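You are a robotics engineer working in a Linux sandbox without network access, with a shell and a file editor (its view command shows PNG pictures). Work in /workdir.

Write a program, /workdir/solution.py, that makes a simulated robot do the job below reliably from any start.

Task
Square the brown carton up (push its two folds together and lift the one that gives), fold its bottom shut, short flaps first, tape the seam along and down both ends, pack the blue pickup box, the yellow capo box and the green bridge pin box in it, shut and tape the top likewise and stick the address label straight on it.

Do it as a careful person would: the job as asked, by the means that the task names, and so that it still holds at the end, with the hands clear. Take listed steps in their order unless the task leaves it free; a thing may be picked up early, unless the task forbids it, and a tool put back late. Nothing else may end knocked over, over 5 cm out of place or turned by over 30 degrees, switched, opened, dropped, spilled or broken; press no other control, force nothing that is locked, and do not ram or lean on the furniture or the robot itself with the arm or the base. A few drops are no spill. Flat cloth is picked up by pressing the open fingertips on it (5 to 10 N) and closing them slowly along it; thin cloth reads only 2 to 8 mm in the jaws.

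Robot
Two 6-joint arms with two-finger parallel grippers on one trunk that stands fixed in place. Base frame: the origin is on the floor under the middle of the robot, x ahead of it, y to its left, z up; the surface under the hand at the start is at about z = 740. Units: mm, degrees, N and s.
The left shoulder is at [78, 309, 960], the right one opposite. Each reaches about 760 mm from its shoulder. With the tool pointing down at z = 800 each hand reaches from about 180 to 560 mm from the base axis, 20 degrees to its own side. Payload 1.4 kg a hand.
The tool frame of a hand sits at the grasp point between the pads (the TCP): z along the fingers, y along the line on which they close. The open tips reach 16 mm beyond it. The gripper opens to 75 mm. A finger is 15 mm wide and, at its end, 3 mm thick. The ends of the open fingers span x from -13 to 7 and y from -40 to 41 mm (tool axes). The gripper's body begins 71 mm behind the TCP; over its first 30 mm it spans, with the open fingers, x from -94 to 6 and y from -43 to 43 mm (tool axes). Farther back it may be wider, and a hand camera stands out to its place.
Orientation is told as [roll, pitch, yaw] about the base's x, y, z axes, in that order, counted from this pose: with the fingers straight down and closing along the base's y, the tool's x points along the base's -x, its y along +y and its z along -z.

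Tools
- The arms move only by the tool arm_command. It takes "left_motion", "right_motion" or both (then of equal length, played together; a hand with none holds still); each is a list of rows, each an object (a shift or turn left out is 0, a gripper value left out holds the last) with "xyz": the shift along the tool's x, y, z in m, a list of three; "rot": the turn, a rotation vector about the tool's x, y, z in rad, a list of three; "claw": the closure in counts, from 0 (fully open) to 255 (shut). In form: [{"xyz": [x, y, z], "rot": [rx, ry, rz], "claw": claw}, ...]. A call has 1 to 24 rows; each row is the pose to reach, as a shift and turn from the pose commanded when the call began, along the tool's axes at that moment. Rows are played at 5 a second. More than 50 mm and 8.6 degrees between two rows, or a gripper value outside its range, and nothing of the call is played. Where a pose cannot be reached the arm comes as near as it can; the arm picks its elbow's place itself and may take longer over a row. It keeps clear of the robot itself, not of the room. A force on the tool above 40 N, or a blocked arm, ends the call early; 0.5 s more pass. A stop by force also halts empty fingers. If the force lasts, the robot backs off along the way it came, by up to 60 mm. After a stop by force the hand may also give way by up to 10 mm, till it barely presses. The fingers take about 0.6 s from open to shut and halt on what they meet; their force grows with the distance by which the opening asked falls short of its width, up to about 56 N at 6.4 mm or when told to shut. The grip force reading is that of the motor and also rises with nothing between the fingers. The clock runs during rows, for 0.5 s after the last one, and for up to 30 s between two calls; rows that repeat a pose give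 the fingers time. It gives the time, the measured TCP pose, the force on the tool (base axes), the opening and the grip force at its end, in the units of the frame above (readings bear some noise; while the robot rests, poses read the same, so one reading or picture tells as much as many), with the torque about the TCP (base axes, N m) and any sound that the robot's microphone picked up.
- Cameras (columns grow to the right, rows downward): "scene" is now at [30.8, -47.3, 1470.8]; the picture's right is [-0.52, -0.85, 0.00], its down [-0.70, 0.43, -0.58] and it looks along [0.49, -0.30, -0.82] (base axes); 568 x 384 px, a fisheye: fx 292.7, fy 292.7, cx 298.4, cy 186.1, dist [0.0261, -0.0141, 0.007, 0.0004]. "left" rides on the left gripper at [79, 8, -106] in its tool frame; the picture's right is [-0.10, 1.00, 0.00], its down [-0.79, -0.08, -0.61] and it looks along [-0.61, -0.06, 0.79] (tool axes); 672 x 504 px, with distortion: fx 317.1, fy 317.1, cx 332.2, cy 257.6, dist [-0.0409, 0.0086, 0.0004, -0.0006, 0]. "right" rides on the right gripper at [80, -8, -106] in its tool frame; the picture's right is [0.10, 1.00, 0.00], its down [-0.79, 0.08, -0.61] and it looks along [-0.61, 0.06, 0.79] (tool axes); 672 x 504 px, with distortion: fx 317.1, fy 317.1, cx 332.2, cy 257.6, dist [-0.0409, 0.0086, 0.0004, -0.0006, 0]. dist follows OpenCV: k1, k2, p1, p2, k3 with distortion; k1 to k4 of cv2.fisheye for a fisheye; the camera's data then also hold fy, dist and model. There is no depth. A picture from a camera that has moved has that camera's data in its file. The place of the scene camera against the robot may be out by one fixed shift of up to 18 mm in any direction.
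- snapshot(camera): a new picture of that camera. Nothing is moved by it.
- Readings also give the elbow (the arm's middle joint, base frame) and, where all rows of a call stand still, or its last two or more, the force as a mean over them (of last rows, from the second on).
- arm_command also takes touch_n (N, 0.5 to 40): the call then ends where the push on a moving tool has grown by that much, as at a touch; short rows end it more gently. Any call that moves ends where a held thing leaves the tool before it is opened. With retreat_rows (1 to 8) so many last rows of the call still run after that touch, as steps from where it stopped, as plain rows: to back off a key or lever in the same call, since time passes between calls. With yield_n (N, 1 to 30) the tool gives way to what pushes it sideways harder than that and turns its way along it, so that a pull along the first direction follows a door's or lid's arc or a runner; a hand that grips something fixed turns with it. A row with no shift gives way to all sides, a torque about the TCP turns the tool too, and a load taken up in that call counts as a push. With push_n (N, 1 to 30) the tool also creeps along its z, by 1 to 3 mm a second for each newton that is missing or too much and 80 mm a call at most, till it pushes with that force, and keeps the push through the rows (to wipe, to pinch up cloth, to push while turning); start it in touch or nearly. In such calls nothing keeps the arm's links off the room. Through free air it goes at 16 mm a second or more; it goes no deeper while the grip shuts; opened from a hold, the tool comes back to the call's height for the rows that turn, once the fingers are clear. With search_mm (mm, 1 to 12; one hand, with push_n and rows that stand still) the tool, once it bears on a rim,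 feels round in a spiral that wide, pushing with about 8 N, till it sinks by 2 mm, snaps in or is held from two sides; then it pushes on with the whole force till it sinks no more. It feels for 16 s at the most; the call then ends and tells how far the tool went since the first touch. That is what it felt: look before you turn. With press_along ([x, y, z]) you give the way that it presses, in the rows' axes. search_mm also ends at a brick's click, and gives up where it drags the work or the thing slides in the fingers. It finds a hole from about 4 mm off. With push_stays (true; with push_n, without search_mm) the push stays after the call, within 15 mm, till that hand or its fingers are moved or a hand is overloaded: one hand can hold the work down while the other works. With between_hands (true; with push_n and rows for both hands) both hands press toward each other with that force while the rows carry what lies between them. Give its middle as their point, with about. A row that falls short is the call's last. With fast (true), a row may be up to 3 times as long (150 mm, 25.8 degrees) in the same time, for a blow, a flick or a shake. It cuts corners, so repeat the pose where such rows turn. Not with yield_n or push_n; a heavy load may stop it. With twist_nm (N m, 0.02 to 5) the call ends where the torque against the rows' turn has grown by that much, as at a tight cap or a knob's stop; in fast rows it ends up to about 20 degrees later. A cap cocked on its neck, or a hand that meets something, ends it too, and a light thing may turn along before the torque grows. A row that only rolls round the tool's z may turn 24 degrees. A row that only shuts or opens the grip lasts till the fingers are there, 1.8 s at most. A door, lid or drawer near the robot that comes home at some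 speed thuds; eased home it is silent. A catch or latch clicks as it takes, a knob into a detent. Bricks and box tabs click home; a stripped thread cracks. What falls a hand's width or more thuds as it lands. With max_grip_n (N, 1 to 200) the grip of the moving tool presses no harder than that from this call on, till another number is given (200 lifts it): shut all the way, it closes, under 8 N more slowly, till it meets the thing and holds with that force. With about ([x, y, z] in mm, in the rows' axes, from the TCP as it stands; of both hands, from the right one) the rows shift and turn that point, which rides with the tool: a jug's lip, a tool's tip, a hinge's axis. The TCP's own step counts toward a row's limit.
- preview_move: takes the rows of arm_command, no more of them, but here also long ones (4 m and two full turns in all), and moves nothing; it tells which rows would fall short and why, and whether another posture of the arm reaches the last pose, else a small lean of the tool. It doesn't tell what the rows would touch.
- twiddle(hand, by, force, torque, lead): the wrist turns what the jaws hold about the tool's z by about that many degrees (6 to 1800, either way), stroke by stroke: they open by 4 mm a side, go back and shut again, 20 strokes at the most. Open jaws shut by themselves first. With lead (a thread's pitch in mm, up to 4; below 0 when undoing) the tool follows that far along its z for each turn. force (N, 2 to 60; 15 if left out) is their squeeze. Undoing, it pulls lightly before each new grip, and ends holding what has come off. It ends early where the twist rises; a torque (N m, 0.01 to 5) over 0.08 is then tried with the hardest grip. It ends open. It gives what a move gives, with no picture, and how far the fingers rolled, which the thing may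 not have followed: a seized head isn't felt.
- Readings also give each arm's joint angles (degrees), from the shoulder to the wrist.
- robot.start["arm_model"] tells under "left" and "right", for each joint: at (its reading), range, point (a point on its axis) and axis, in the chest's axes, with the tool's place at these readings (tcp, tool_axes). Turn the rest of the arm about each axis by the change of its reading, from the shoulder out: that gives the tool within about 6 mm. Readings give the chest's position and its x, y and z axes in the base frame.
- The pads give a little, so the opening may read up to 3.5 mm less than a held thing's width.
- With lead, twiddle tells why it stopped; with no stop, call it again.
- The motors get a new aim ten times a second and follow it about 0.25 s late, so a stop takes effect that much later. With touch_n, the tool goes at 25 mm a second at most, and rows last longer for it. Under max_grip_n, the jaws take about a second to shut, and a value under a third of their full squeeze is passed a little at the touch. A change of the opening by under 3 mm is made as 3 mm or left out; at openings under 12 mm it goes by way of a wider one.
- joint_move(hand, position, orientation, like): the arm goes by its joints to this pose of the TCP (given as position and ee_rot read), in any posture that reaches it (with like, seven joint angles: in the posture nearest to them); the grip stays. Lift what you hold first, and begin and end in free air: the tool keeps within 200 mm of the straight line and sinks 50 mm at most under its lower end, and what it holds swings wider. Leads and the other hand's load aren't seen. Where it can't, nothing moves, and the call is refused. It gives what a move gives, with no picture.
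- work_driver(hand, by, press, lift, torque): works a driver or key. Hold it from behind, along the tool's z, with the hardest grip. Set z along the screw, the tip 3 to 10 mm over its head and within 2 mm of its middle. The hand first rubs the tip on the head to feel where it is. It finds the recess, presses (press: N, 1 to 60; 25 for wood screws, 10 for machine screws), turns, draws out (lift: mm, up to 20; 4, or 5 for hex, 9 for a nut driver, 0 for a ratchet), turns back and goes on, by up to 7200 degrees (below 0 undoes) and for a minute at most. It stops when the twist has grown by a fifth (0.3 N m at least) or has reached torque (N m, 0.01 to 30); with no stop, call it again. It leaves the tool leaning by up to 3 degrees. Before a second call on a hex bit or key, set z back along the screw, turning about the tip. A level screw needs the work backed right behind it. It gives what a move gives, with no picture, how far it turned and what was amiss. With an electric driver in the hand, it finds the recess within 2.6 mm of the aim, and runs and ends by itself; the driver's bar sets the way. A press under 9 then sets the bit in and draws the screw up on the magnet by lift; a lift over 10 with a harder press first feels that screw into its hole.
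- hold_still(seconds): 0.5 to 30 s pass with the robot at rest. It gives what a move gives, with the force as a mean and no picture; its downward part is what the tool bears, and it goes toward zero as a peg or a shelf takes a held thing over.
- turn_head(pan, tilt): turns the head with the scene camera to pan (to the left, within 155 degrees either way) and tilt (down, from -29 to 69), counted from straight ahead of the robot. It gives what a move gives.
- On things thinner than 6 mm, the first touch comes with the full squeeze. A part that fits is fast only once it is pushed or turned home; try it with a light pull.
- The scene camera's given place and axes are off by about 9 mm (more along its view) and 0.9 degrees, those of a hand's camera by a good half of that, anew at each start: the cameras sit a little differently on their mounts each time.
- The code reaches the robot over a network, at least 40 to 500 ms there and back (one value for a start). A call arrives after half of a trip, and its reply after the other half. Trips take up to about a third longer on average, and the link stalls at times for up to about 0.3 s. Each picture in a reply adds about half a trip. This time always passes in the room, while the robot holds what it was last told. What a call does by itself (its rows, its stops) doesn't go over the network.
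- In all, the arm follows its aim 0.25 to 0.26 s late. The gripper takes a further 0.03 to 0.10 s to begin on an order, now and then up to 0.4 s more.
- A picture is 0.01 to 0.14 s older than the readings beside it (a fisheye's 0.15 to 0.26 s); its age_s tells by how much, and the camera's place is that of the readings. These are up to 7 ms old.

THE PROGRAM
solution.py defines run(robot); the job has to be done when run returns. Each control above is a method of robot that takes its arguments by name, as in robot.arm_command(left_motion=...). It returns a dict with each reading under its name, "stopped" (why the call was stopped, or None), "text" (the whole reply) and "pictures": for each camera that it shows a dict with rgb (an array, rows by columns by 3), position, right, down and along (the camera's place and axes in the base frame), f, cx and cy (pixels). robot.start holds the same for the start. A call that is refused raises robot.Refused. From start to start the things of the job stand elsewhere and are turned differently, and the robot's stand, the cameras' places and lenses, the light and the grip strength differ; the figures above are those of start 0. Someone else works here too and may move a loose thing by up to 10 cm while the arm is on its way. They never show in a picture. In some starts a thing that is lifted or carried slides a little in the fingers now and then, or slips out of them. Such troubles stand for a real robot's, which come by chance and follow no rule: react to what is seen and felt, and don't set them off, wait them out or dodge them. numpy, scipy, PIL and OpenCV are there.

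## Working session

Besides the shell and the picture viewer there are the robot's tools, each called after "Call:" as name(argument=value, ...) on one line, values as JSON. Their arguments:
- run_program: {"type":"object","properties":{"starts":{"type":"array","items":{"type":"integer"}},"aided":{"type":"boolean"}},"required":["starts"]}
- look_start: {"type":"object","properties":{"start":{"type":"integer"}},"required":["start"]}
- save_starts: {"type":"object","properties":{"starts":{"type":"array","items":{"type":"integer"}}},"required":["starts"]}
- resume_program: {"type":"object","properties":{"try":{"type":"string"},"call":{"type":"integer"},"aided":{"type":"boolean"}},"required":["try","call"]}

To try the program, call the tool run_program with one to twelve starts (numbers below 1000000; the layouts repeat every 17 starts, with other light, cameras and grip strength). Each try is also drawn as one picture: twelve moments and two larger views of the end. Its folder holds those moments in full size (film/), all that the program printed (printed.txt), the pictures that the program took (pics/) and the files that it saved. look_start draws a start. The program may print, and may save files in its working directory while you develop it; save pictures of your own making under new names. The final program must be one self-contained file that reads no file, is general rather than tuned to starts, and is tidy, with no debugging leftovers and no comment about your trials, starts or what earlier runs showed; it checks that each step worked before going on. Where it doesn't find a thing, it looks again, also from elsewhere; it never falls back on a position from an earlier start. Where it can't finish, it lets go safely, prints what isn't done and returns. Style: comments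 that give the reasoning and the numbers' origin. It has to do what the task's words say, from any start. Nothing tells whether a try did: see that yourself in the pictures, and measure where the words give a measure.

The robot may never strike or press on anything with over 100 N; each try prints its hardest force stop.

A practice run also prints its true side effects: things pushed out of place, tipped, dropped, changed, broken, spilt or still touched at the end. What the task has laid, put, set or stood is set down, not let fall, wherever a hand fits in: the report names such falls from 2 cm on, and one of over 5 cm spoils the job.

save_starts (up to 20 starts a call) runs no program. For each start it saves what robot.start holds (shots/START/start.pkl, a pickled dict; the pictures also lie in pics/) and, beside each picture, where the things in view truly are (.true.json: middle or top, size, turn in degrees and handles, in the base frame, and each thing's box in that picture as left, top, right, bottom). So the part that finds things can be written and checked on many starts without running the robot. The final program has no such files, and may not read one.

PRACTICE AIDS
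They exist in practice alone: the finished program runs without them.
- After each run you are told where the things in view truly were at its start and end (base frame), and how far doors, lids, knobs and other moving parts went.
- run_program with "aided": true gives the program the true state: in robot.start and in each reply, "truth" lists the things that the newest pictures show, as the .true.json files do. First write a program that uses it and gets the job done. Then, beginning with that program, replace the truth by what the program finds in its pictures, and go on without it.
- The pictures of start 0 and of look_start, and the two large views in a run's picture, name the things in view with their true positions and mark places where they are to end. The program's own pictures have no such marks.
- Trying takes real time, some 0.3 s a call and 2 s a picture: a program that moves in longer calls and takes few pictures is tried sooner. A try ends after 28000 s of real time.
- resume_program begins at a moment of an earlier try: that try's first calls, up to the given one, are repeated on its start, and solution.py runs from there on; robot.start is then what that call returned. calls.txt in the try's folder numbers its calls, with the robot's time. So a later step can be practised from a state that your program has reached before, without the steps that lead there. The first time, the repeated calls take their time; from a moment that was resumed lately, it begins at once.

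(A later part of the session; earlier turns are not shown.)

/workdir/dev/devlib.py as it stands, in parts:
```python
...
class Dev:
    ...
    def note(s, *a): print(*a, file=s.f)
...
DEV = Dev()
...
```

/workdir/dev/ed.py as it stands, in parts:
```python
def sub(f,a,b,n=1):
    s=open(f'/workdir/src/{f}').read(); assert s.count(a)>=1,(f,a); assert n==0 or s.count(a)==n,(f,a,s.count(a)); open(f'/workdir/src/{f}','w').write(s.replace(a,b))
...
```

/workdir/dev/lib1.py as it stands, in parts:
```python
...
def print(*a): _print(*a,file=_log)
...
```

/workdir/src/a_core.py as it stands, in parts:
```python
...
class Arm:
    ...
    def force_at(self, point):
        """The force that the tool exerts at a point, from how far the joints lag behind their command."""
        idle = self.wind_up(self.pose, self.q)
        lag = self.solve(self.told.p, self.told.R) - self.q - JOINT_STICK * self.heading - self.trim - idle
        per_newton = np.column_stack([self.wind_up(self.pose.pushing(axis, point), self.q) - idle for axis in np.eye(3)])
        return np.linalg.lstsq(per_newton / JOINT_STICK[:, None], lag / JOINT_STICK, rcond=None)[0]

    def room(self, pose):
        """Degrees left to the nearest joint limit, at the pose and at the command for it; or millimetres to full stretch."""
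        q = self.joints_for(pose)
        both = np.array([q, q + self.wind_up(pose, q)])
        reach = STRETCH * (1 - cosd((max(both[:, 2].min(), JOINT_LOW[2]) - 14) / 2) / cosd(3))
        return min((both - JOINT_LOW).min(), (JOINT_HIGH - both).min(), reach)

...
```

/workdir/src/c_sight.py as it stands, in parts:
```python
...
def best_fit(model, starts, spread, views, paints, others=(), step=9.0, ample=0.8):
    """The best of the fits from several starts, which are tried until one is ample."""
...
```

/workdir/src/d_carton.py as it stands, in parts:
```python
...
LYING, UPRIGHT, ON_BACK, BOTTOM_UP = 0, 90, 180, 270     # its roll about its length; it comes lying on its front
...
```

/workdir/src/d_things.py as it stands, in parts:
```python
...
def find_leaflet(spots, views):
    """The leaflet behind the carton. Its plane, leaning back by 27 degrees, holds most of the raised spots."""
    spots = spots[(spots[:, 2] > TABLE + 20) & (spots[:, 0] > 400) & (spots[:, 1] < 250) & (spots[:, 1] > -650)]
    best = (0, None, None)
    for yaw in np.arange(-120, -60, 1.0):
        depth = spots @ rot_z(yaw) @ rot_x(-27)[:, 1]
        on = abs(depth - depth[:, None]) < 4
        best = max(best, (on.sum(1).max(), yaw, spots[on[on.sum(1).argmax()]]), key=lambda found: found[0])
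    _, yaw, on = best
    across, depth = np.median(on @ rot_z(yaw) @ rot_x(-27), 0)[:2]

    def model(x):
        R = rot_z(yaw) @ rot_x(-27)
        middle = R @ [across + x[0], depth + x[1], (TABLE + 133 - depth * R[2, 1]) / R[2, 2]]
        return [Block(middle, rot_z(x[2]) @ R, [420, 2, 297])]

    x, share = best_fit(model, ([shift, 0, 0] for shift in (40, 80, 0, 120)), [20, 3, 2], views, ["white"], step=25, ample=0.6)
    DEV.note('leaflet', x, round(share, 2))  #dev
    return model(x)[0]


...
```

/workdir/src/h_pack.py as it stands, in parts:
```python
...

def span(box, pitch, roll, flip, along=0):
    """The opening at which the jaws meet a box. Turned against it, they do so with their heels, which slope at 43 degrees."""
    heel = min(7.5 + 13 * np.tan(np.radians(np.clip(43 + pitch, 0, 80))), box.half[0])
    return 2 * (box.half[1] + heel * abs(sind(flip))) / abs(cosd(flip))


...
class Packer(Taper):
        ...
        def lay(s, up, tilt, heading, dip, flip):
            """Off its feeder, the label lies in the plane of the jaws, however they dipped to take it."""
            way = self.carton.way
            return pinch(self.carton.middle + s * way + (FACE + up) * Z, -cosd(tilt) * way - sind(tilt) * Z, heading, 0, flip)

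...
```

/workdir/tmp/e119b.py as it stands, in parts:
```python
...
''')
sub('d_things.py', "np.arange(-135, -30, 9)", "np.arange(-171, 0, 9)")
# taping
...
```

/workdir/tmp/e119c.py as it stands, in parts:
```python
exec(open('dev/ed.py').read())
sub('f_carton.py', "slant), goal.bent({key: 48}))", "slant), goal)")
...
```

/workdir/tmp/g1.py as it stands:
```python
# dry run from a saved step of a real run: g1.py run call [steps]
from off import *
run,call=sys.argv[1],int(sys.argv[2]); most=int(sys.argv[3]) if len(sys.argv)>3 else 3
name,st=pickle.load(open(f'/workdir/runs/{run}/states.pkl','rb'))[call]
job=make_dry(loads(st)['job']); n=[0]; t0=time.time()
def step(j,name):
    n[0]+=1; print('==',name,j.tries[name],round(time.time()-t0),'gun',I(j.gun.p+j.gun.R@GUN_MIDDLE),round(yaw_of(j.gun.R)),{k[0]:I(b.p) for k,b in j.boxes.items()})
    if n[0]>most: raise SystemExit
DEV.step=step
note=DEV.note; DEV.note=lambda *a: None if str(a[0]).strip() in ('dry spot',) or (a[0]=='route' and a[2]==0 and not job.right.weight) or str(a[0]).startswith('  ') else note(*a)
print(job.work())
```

```bash
cd /workdir && cat > dev/final.py <<'EOF'
# final.py [out]: the program without the dev hooks, and a check for unused names
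import glob,sys,ast,re,collections
text=''.join(open(f).read() for f in sorted(glob.glob('/workdir/src/*.py')))
text=''.join(l for l in text.splitlines(True) if not l.rstrip().endswith('#dev'))
assert 'DEV' not in text and '#dev' not in text
open(sys.argv[1] if len(sys.argv)>1 else '/workdir/solution.py','w').write(text)
tree=ast.parse(text); print(len(text.splitlines()),'lines, longest',max(map(len,text.splitlines())))
loads=collections.Counter(n.id for n in ast.walk(tree) if isinstance(n,ast.Name) and isinstance(n.ctx,ast.Load))
attrs=collections.Counter(n.attr for n in ast.walk(tree) if isinstance(n,ast.Attribute) and isinstance(n.ctx,ast.Load))
for n in tree.body:
    names=[a.asname or a.name for a in n.names] if isinstance(n,(ast.Import,ast.ImportFrom)) else [n.name] if isinstance(n,(ast.FunctionDef,ast.ClassDef)) else [x.id for t in n.targets for x in ast.walk(t) if isinstance(x,ast.Name)] if isinstance(n,ast.Assign) else []
    for k in names:
        if not loads[k] and k!='run': print('unused global',k)
    if isinstance(n,ast.ClassDef):
        for m in n.body:
            if isinstance(m,ast.FunctionDef) and not m.name.startswith('__') and not attrs[m.name]: print('unused method',n.name,m.name)
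for a in {n.attr for n in ast.walk(tree) if isinstance(n,ast.Attribute) and isinstance(n.ctx,ast.Store)}:
    if not attrs[a]: print('attribute never read',a)
for f in ast.walk(tree):
    if isinstance(f,ast.FunctionDef):
        L={n.id for n in ast.walk(f) if isinstance(n,ast.Name) and isinstance(n.ctx,ast.Load)}
        S={n.id for n in ast.walk(f) if isinstance(n,ast.Name) and isinstance(n.ctx,ast.Store)}|{a.arg for a in f.args.args}
        for k in S-L-{'_','self'}: print('unused local',f.name,k)
        # default arguments that are never given
import builtins
defined={n.id for n in ast.walk(tree) if isinstance(n,ast.Name) and isinstance(n.ctx,ast.Store)}|{n.name for n in ast.walk(tree) if isinstance(n,(ast.FunctionDef,ast.ClassDef))}|{a.arg for a in ast.walk(tree) if isinstance(a,ast.arg)}|{(a.asname or a.name) for n in ast.walk(tree) if isinstance(n,(ast.Import,ast.ImportFrom)) for a in n.names}|{h.name for h in ast.walk(tree) if isinstance(h,ast.ExceptHandler)}|set(dir(builtins))
print('undefined',set(loads)-defined)
print([l.strip()[:110] for l in text.splitlines() if re.search(r'#.*\b(run|runs|trial|tried|start \d|layout|earlier)\b',l)])
EOF
python3 dev/final.py tmp/final.py; sed -n 140,374p src/a_core.py | grep -v '#dev$'
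```

```text
3030 lines, longest 153
unused global least_squares
unused method Arm force_at
unused global ON_BACK
unused local find_leaflet share
unused local span along
unused local span roll
unused local lay dip
undefined set()
["LEG = 50.0                  # the tape runs so far down the ends, as on the leaflet; the two strips don't quit", 'self.eases = {}                         # how well the carton can be taped at the places tried so far', "# By the steps' names: how often each was tried and broken off, and at which places of the carton it is hopele"]
        self.base = np.array([60.0, -300 * self.side, 960])
        self.offset, self.shift = np.zeros(6), np.zeros(3)      # true = read + these
        self.camera = None                  # the hand camera's place and axes in the tool frame
        self.q = self.width = None          # joints and opening as read
        self.told = None                    # the commanded pose, from which the rows count
        self.goal = None                    # where the tool is meant to be, truly
        self.heading, self.trim = np.zeros(6), np.zeros(6)
        self.load = None                    # balls (x, y, z, radius) round what the hand carries
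        self.weight, self.weight_at = 0.0, NONE     # its weight (N), and where that acts, in the tool frame

    def chain(self, q):
        """Points on the six joint axes, the axes, and the tool's pose, for ideal joints."""
        R = rot_z(self.side * q[0])
        points, along = [self.base, self.base + 20 * R[:, 0]], [self.side * Z, R[:, 1]]
        for angle, link in ((q[1], UPPER_ARM * Z), (q[2] - 90, FOREARM), (q[3], WRIST_LINK * X)):
            R = R @ rot_y(angle)
            points.append(points[-1] + R @ link)
            along.append(R[:, 1])
        along[-1] = -self.side * R[:, 2]
        R = R @ rot_z(-self.side * (q[4] - 90))
        points.append(points[-1])
        along.append(self.side * R[:, 0])
        R = R @ rot_x(self.side * q[5]) @ TOOL_IN_WRIST
        return np.array(points), np.array(along), Pose(points[-1] + R @ WRIST_TO_TCP, R)

    def solve(self, p, R):
        """Ideal joints for a pose, elbow up. For each 4 mm that it is out of reach, the elbow is a degree past its limit."""
        wrist = p - R @ WRIST_TO_TCP - self.base
        yaw = atan2d(wrist[1], wrist[0])
        M = rot_z(-yaw) @ R @ TOOL_IN_WRIST.T
        swing, dip = np.degrees(np.arcsin(np.clip(M[1, 0], -1, 1))), atan2d(-M[2, 0], M[0, 0])
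        M = rot_z(-swing) @ rot_y(-dip) @ M
        out = np.hypot(wrist[0], wrist[1]) - 20 - WRIST_LINK * cosd(dip)
        up = wrist[2] + WRIST_LINK * sind(dip)
        span, rise = np.clip(np.hypot(out, up), 20, STRETCH), atan2d(up, out)
        shoulder = 90 - rise - np.degrees(np.arccos((UPPER_ARM ** 2 + span ** 2 - FOREARM @ FOREARM) / (2 * UPPER_ARM * span)))
        forearm = atan2d(FOREARM[2], FOREARM[0]) - atan2d(span * sind(rise) - UPPER_ARM * cosd(shoulder),
                                                          span * cosd(rise) - UPPER_ARM * sind(shoulder))
        return np.array([self.side * yaw, shoulder, forearm - shoulder + 90 - (np.hypot(out, up) - span) / 4, dip - forearm,
                         90 - self.side * swing, self.side * atan2d(M[2, 1], M[1, 1])])

    def pose_at(self, q):
        """The tool's true pose where the joints read q."""
        return self.chain(q + self.offset)[2].shifted(self.shift)

    def joints_for(self, pose):
        """What the joints read when the tool is truly at this pose."""
        return self.solve(pose.p - self.shift, pose.R) - self.offset

    @property
    def pose(self):
        return self.pose_at(self.q)

    def jacobian(self, q):
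        points, along, tool = self.chain(q)
        return np.hstack([np.cross(along, (tool.p - points) / 1000), along]).T

    def wind_up(self, pose, q):
        """How far the joints must be told beyond q for their springs to bear the load and exert the pose's push."""
        if self.weight:
            pose = pose.pushing(self.weight * Z, pose.p + pose.R @ self.weight_at)
        if not (pose.force.any() or pose.moment.any()):
            return np.zeros(6)
        jacobian = self.jacobian(q)
        wound = jacobian.T @ np.r_[pose.force, pose.moment] / JOINT_SPRING
        return np.degrees(wound) * min(1, MOST_LEAD / (1e-9 + 1000 * np.linalg.norm(jacobian[:3] @ wound)))

    def lead(self, pose):
        """How many millimetres the command for a pose lies beyond it."""
        q = self.joints_for(pose)
        return self.pose_at(q + self.wind_up(pose, q)).apart(pose)[0]

    def force_at(self, point):
        """The force that the tool exerts at a point, from how far the joints lag behind their command."""
        idle = self.wind_up(self.pose, self.q)
        lag = self.solve(self.told.p, self.told.R) - self.q - JOINT_STICK * self.heading - self.trim - idle
        per_newton = np.column_stack([self.wind_up(self.pose.pushing(axis, point), self.q) - idle for axis in np.eye(3)])
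        return np.linalg.lstsq(per_newton / JOINT_STICK[:, None], lag / JOINT_STICK, rcond=None)[0]

    def room(self, pose):
        """Degrees left to the nearest joint limit, at the pose and at the command for it; or millimetres to full stretch."""
        q = self.joints_for(pose)
        both = np.array([q, q + self.wind_up(pose, q)])
        reach = STRETCH * (1 - cosd((max(both[:, 2].min(), JOINT_LOW[2]) - 14) / 2) / cosd(3))
        return min((both - JOINT_LOW).min(), (JOINT_HIGH - both).min(), reach)

    def command_for(self, pose):
        """The pose to command so that the tool comes to this one, with its load and friction."""
        q = self.joints_for(pose)
        step = q - self.joints_for(self.goal)
        self.heading = np.clip(self.heading + step / 0.15, -1, 1)
        self.goal = pose
        q = q + self.wind_up(pose, q) + JOINT_STICK * self.heading + self.trim
        return self.chain(np.clip(q, JOINT_LOW + 0.3, JOINT_HIGH - 0.3))[2]

    def line(self, poses, speed, spin=35.0):
        """Rows from the present goal straight through the poses, at so many mm and degrees a second."""
        rows, last = [], self.goal
        for pose in poses:
            mm, degrees = last.apart(pose)
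            newtons = np.linalg.norm(pose.force - last.force)
            n = int(np.ceil(max(5 * mm / speed, 5 * degrees / spin, newtons / 2.5, 1e-6)))
            rows += [last.toward(pose, (i + 1) / n) for i in range(n)]
            last = pose
        return rows

    def swing(self, first, last, pace=1.0):
        """Rows from one pose to another with all joints turning evenly; at full pace, they are 38 mm and 7 degrees long."""
        a, b = self.joints_for(first), self.joints_for(last)
        probe = [self.pose_at(a + (b - a) * t) for t in np.linspace(0, 1, 9)]
        gaps = np.array([p.apart(q) for p, q in zip(probe, probe[1:])]).max(0)
        n = int(np.ceil(8 * max(gaps[0] / 38, gaps[1] / 7, 1e-6) / pace))
        rows = []
        for t in np.arange(1, n + 1) / n:
            at, load = self.pose_at(a + (b - a) * t), first.toward(last, t)
            rows.append(Pose(at.p, at.R, load.force, load.moment))
        return rows


def claw(width):
    return int(np.clip(round(255 * (1 - width / OPEN)), 0, 255))


class Body:
    """The robot, moved in true poses."""

    def __init__(self, robot):
        self.robot = robot
        self.left, self.right = self.arms = Arm("left"), Arm("right")
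        self.head = (NONE, np.eye(3))       # the scene camera's error, in its own axes
        self.greys = {}                     # each camera's colour cast and brightness
        self.heard = []
        self.take(robot.start)
        self.start_afresh()
        self.adrift = False                 # whether the commanded poses are known only roughly

    def take(self, reply):
        self.reply = reply
        for arm in self.arms:
            read = Pose(reply[arm.name + "_position"], rpy(*reply[arm.name + "_ee_rot"]))
            arm.q, arm.width = arm.solve(read.p, read.R), reply[arm.name + "_grip_width"]
        for line in reply["text"].splitlines():
            if line.startswith("heard: "):
                self.heard += line[7:].split(", ")

    def start_afresh(self):
        """At the start and after any stop, both arms count their rows from where they are read."""
        self.adrift = True
        for arm in self.arms:
            arm.told, arm.goal = arm.chain(arm.q)[2], arm.pose
            arm.heading, arm.trim = np.zeros(6), np.zeros(6)

    def pin_down(self):
        """Makes the commanded poses certain again by giving them outright; for hands in free air."""
        for arm in self.arms if self.adrift else ():
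            position, angles = self.reply[arm.name + "_position"], self.reply[arm.name + "_ee_rot"]
            self.take(self.robot.joint_move(hand=arm.name, position=list(position), orientation=list(angles),
                                            like=list(self.reply[arm.name + "_joint angles"])))
            arm.told, arm.goal = Pose(position, rpy(*angles)), arm.pose
        self.adrift = False

    def play(self, paths, widths=None, **options):
        """Plays a list of poses for each arm, together."""
        for arm, path in paths.items():
            if min(arm.room(pose) for pose in path) < -2:
                raise Unreachable(f"the {arm.name} arm cannot reach")
        aims = [{arm: arm.command_for(path[min(i, len(path) - 1)]) for arm, path in paths.items()}
                for i in range(max(map(len, paths.values())))]
        while aims:
            aims = self.send(aims, widths or {}, options)

    def send(self, aims, widths, options):
        """Makes one call toward the aims, which are poses to command, and returns those that are left."""
        rows = [{arm: arm.told for arm in aims[0]}]
        while aims and len(rows) <= 24:
            mm, degrees = np.max([rows[-1][arm].apart(aim) for arm, aim in aims[0].items()], 0)
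            parts = int(max(mm / 48, degrees / 8.3)) + 1        # a row may be 50 mm and 8.6 degrees
            rows.append({arm: rows[-1][arm].toward(aim, 1 / parts) for arm, aim in aims[0].items()})
            aims = aims[parts == 1:]
        motions = {arm.name + "_motion": [{"xyz": (start.R.T @ (row[arm].p - start.p) / 1000).tolist(),
                                           "rot": np.radians(turn_of(start.R.T @ row[arm].R)).tolist(),
                                           **({"claw": claw(widths[arm])} if arm in widths else {})} for row in rows[1:]]
                   for arm, start in rows[0].items()}
        self.take(self.robot.arm_command(**motions, **options))
        stopped = self.reply["stopped"]
        short = {hand: (int(row), float(mm), float(degrees)) for hand, row, mm, degrees in re.findall(
            r"(\w+) hand out of reach.*?\(row (\d+):.*?short by ([\d.]+) mm and ([\d.]+)", self.reply["text"])}
        last = min((row for row, *_ in short.values()), default=len(rows) - 1)     # a row that falls short ends the call
        for arm, pose in rows[last].items():
            before, (_, *lacking) = rows[last - 1][arm], short.get(arm.name, (0, 0, 0))
            arm.told = pose.toward(before, min(1, max(lacking / np.maximum(pose.apart(before), 1))))
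        if stopped and "left the tool" in stopped and all(arm.load is None for arm in rows[0]):
            # A flap has slid from between the fingers, which does no harm.
            wanted, self.adrift = {arm: arm.told for arm in self.arms}, True
            for arm in self.arms:
                arm.told = arm.chain(arm.q)[2]
            return [wanted] + [{**wanted, **aim} for aim in aims]
        if stopped or short:
            told = [arm.told for arm in self.arms]
            self.start_afresh()
            if not stopped:
                self.left.told, self.right.told = told
            raise Trouble(stopped or "an arm fell short")
        return aims

    def move(self, goals, speed=150.0, spin=35.0, widths=None, **options):
        """Moves arms in straight lines, each to a pose or through a list of them."""
        paths = {arm: arm.line(goal if isinstance(goal, list) else [goal], speed, spin)
                 for arm, goal in goals.items()}
        self.play(paths, widths, **options)

    def settle(self, *arms, within=1.2):
        """Takes out what the joints still lack of their goals; for tools that touch nothing."""
        for attempt in range(5):
            off = [arm for arm in arms if max(np.array(arm.pose.apart(arm.goal)) * [1, 2]) > within]
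            if not off:
                break
            for arm in off if attempt else ():      # the first time, they may only be late
                error = arm.joints_for(arm.goal) - arm.q
                worth = abs(error) > 0.08
                # A joint that overshot has to cross its whole friction band first.
                arm.trim += worth * error * np.where(error * arm.heading > 0, 1.0, 0.4)
                arm.heading = np.where(worth, np.sign(error), arm.heading)
            self.play({arm: [arm.goal] * 2 for arm in off})

    def grip(self, widths, **options):
        self.play({arm: [arm.goal] * 4 for arm in widths}, widths, **options)

    def look(self, camera):
        picture = self.robot.snapshot(camera=camera)
        return View(picture["pictures"][camera], self, camera)
```

```bash
cd /workdir && grep -n "ON_BACK\|least_squares\|force_at" src/*.py dev/*.py | cut -c1-170; grep -n "def lay" -A16 src/b_view.py src/c_sight.py src/d_*.py | grep -n "dip" ; grep -n "^LEG" src/*.py; sed -n '/def stick_label/,$p' src/h_pack.py
```

```text
src/a_core.py:10:from scipy.optimize import least_squares
src/a_core.py:212:    def force_at(self, point):
src/d_carton.py:9:LYING, UPRIGHT, ON_BACK, BOTTOM_UP = 0, 90, 180, 270     # its roll about its length; it comes lying on its front
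src/d_carton.py:88:        """LYING, BOTTOM_UP, ON_BACK or UPRIGHT."""
dev/devlib.py:29:        if s.f: print(s.n, *[f"{a.name[0]} tip {I(a.goal.p + TIP * a.goal.R[:, 2])} err {I(a.pose.p + TIP * a.pose.R[:, 2] - a.goal.p - TIP * a.goal.R[:,
dev/devlib.py:73:        f, R = min(((least_squares(res, np.r_[c.p, 0, 0, 0], args=(c.R,)), c.R) for c in (like, old)), key=lambda r: r[0].cost)
dev/devlib.py:76:        if arm: return s.note('     ', s.n, what, *[f'{a.name[0]} err {I(a.pose.p - a.goal.p)} F {I(a.force_at(a.pose.p + TIP * a.pose.R[:, 2]))}' for a 
dev/devlib.py:95:        s.note('      peek', s.n, what, w[:1], *[I(a.force_at(a.pose.p + TIP * a.pose.R[:, 2])) for a in job.body.arms])
src/d_carton.py:10:LEG = 50.0                  # the tape runs so far down the ends, as on the leaflet; the two strips don't quite meet
    def stick_label(self):
        """Pulls the label off its feeder by the free end, and lays it along the seam, where the right hand presses it on."""
        body, left, right = self.body, self.left, self.right
        if not self.label:
            raise Trouble("the label is not to be seen")

        def pinch(spot, along, heading, dip, flip):
            """The left hand's pose on a label that runs along this way from the spot."""
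            across = unit(np.cross(along, Z))
            R = np.column_stack([across, along, np.cross(across, along)]) @ rot_z(heading)
            return tip_at(spot, axes(cosd(dip) * R[:, 1] - sind(dip) * R[:, 2], flip * R[:, 0]))

        def grasp(depth, up, *how):
            return pinch(self.label.at(y=depth - self.label.half[1], z=up), self.label.R[:, 1], *how)

        def lay(s, up, tilt, heading, dip, flip):
            """Off its feeder, the label lies in the plane of the jaws, however they dipped to take it."""
            way = self.carton.way
            return pinch(self.carton.middle + s * way + (FACE + up) * Z, -cosd(tilt) * way - sind(tilt) * Z, heading, 0, flip)

        def recheck(views):
            label = find_label(views, self.carton.blocks(), self.label)
            if not label or np.linalg.norm(label.p - self.label.p) > 20:
                raise Trouble("the label is not where it was")
            self.label = label
            DEV.watched(self, 'label')  #dev

        shape, around, options = self.shape(left, 26), self.around(without=["label"]), []
        for hold in itertools.product((0, 12, -12, 24, -24, 36, -36), (12, 20, 28), (1, -1)):
            options.append((abs(hold[0]) / 60 + hold[1] / 50, shape, [(grasp(*step, *hold), around) for step in ((14, 0), (-30, 0), (-75, 30))] +
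                            [(lay(43, up, tilt, *hold), Obstacles([])) for up, tilt in ((10, 27), (110, 12))], hold))
        hold = best_of(options, "take the label")
        how = self.dabbing(((-120, 70, 0), (-40, 0, 6), (0, 0, 6)), (self.shape(left, 26), lay(43, 12, 27, *hold), lay(43, 110, 12, *hold)))
        self.travel({right: self.dab(-120, 70, 0, *how)}, {right: 0})
        self.approach(lambda: {left: grasp(-30, 0, *hold)}, {left: 26}, recheck)
        body.move({left: grasp(14, 0, *hold)}, speed=40)
        body.settle(left)
        body.grip({left: 0})
        body.move({left: [grasp(depth, up, *hold) for depth, up in ((0, 4), (-30, 12), (-75, 30))]}, speed=30)
        # The label droops by 16 degrees from the jaws. They dip further as they sink, so that its free end touches first.
        left.load = np.array([[0, 0, TIP + 50, 30], [0, 0, TIP + 90, 45.0]])
        self.approach(lambda: {left: lay(43, 110, 12, *hold)}, None, lambda views: self.recheck_carton(views, False))
        left.load = None
        DEV.in_hand(self, 'label')  #dev
        for up, tilt in ((70, 15), (45, 20), (25, 24)):
            body.move({left: lay(43, up, tilt, *hold)}, speed=25)
            body.settle(left)
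        body.move({left: lay(43, 13, 27, *hold)}, speed=15)
        body.move({right: self.dab(-40, 40, 0, *how)}, speed=60)
        self.press((-40, -12), how)
        body.grip({left: 12})
        body.move({left: [lay(80, 16, 27, *hold), lay(130, 60, 27, *hold)]}, speed=25)
        body.move({right: [self.dab(-12, up, 0, *how) for up in (0, 60)]}, speed=60)

    def smooth_label(self):
        """Presses the label down along all of its length."""
        middle = (self.stuck.p - self.carton.middle) @ self.carton.way
        how = self.dabbing([(middle + s, up, force) for s in (-50, 50) for up, force in ((0, 6), (50, 0))])
        self.travel({self.right: self.dab(middle - 50, 50, 0, *how)}, {self.right: 0})
        self.press(middle + np.linspace(-50, 50, 6), how)
        self.body.move({self.right: [self.dab(middle + 50, up, 0, *how) for up in (0, 50)]}, speed=60)
        self.smoothed = True
```

```bash
cd /workdir && export OMP_NUM_THREADS=1 OPENBLAS_NUM_THREADS=1 && python3 - <<'EOF'
exec(open('dev/ed.py').read())
s=open('src/a_core.py').read(); i=s.index('    def force_at('); j=s.index('    def room(')
body=s[i:j]; open('src/a_core.py','w').write(s[:i]+s[j:])
d=open('dev/devlib.py').read()
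open('dev/devlib.py','w').write('\n\nfrom scipy.optimize import least_squares\n'+''.join(l[4:] if l.startswith('    ') else l for l in body.splitlines(True))+'Arm.force_at = force_at\n'+d)
sub('a_core.py','from scipy.optimize import least_squares\n','')
sub('d_carton.py','LYING, UPRIGHT, ON_BACK, BOTTOM_UP = 0, 90, 180, 270     #','LYING, UPRIGHT, BOTTOM_UP = 0, 90, 270      #')
sub('d_carton.py','"""LYING, BOTTOM_UP, ON_BACK or UPRIGHT."""','"""The nearest quarter turn about its length, in degrees."""')
sub('d_things.py','''    x, share = best_fit(model, ([shift, 0, 0] for shift in (40, 80, 0, 120)), [20, 3, 2], views, ["white"], step=25, ample=0.6)
    DEV.note('leaflet', x, round(share, 2))  #dev
''','''    x, _ = best_fit(model, ([shift, 0, 0] for shift in (40, 80, 0, 120)), [20, 3, 2], views, ["white"], step=25, ample=0.6)
''')
sub('h_pack.py','def span(box, pitch, roll, flip, along=0):','def span(box, pitch, _roll, flip, _along=0):')
sub('h_pack.py','def lay(s, up, tilt, heading, dip, flip):','def lay(s, up, tilt, heading, _dip, flip):')
s=open('src/a_core.py').read()
open('src/a_core.py','w').write('''"""Squares up a carton, shuts and tapes its bottom, packs three boxes, shuts and tapes the top, and labels it.

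The program first calibrates the arms and cameras against each other and surveys the station. From then on it
looks, takes the first step that the things it sees still call for, and looks again. So each step is checked
by what it leaves behind, and one that failed, or whose thing was moved or has slipped, simply comes up again.

Things are found by fitting their known shapes to the edges in the pictures. Each step chooses its grasps by
the room that they leave the joints and the hand. The arms are soft, so a push is made by commanding the
joints as far beyond their place as their springs need for that force.

Units are mm, degrees and N, in the base frame, unless a comment says otherwise.
"""
'''+s)
EOF
python3 dev/final.py tmp/final.py; python3 dev/b.py < /dev/null; timeout 200 dev/py tmp/g1.py 119_start157 633 3 | cut -c1-150 | tail; cp -r src bak/src_120b
```

```text
3034 lines, longest 153
unused local span _roll
unused local span _along
unused local lay _dip
undefined set()
["LEG = 50.0                  # the tape runs so far down the ends, as on the leaflet; the two strips don't quit", 'self.eases = {}                         # how well the carton can be taped at the places tried so far', "# By the steps' names: how often each was tried and broken off, and at which places of the carton it is hopele"]
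choose fold a short flap 1.0 [] 
choose fold a short flap 1.0 [] 
dry gun spot (array([25.5,  0.9, -0. ]), np.float64(-0.294221523935164)) 0.98
== crease the left top flap 1 8 gun [551 -389 768] 46 {}
choose crease a flap 1.0 [8, -20] 
dry gun spot (array([25.5,  0.9, -0. ]), np.float64(-0.294221523935164)) 0.98
== crease the right top flap 1 11 gun [551 -389 768] 46 {}
choose crease a flap 1.0 [8, -20] 
dry gun spot (array([25.5,  0.9, -0. ]), np.float64(-0.294221523935164)) 0.98
== fold the front top flap 1 16 gun [551 -389 768] 46 {}
```

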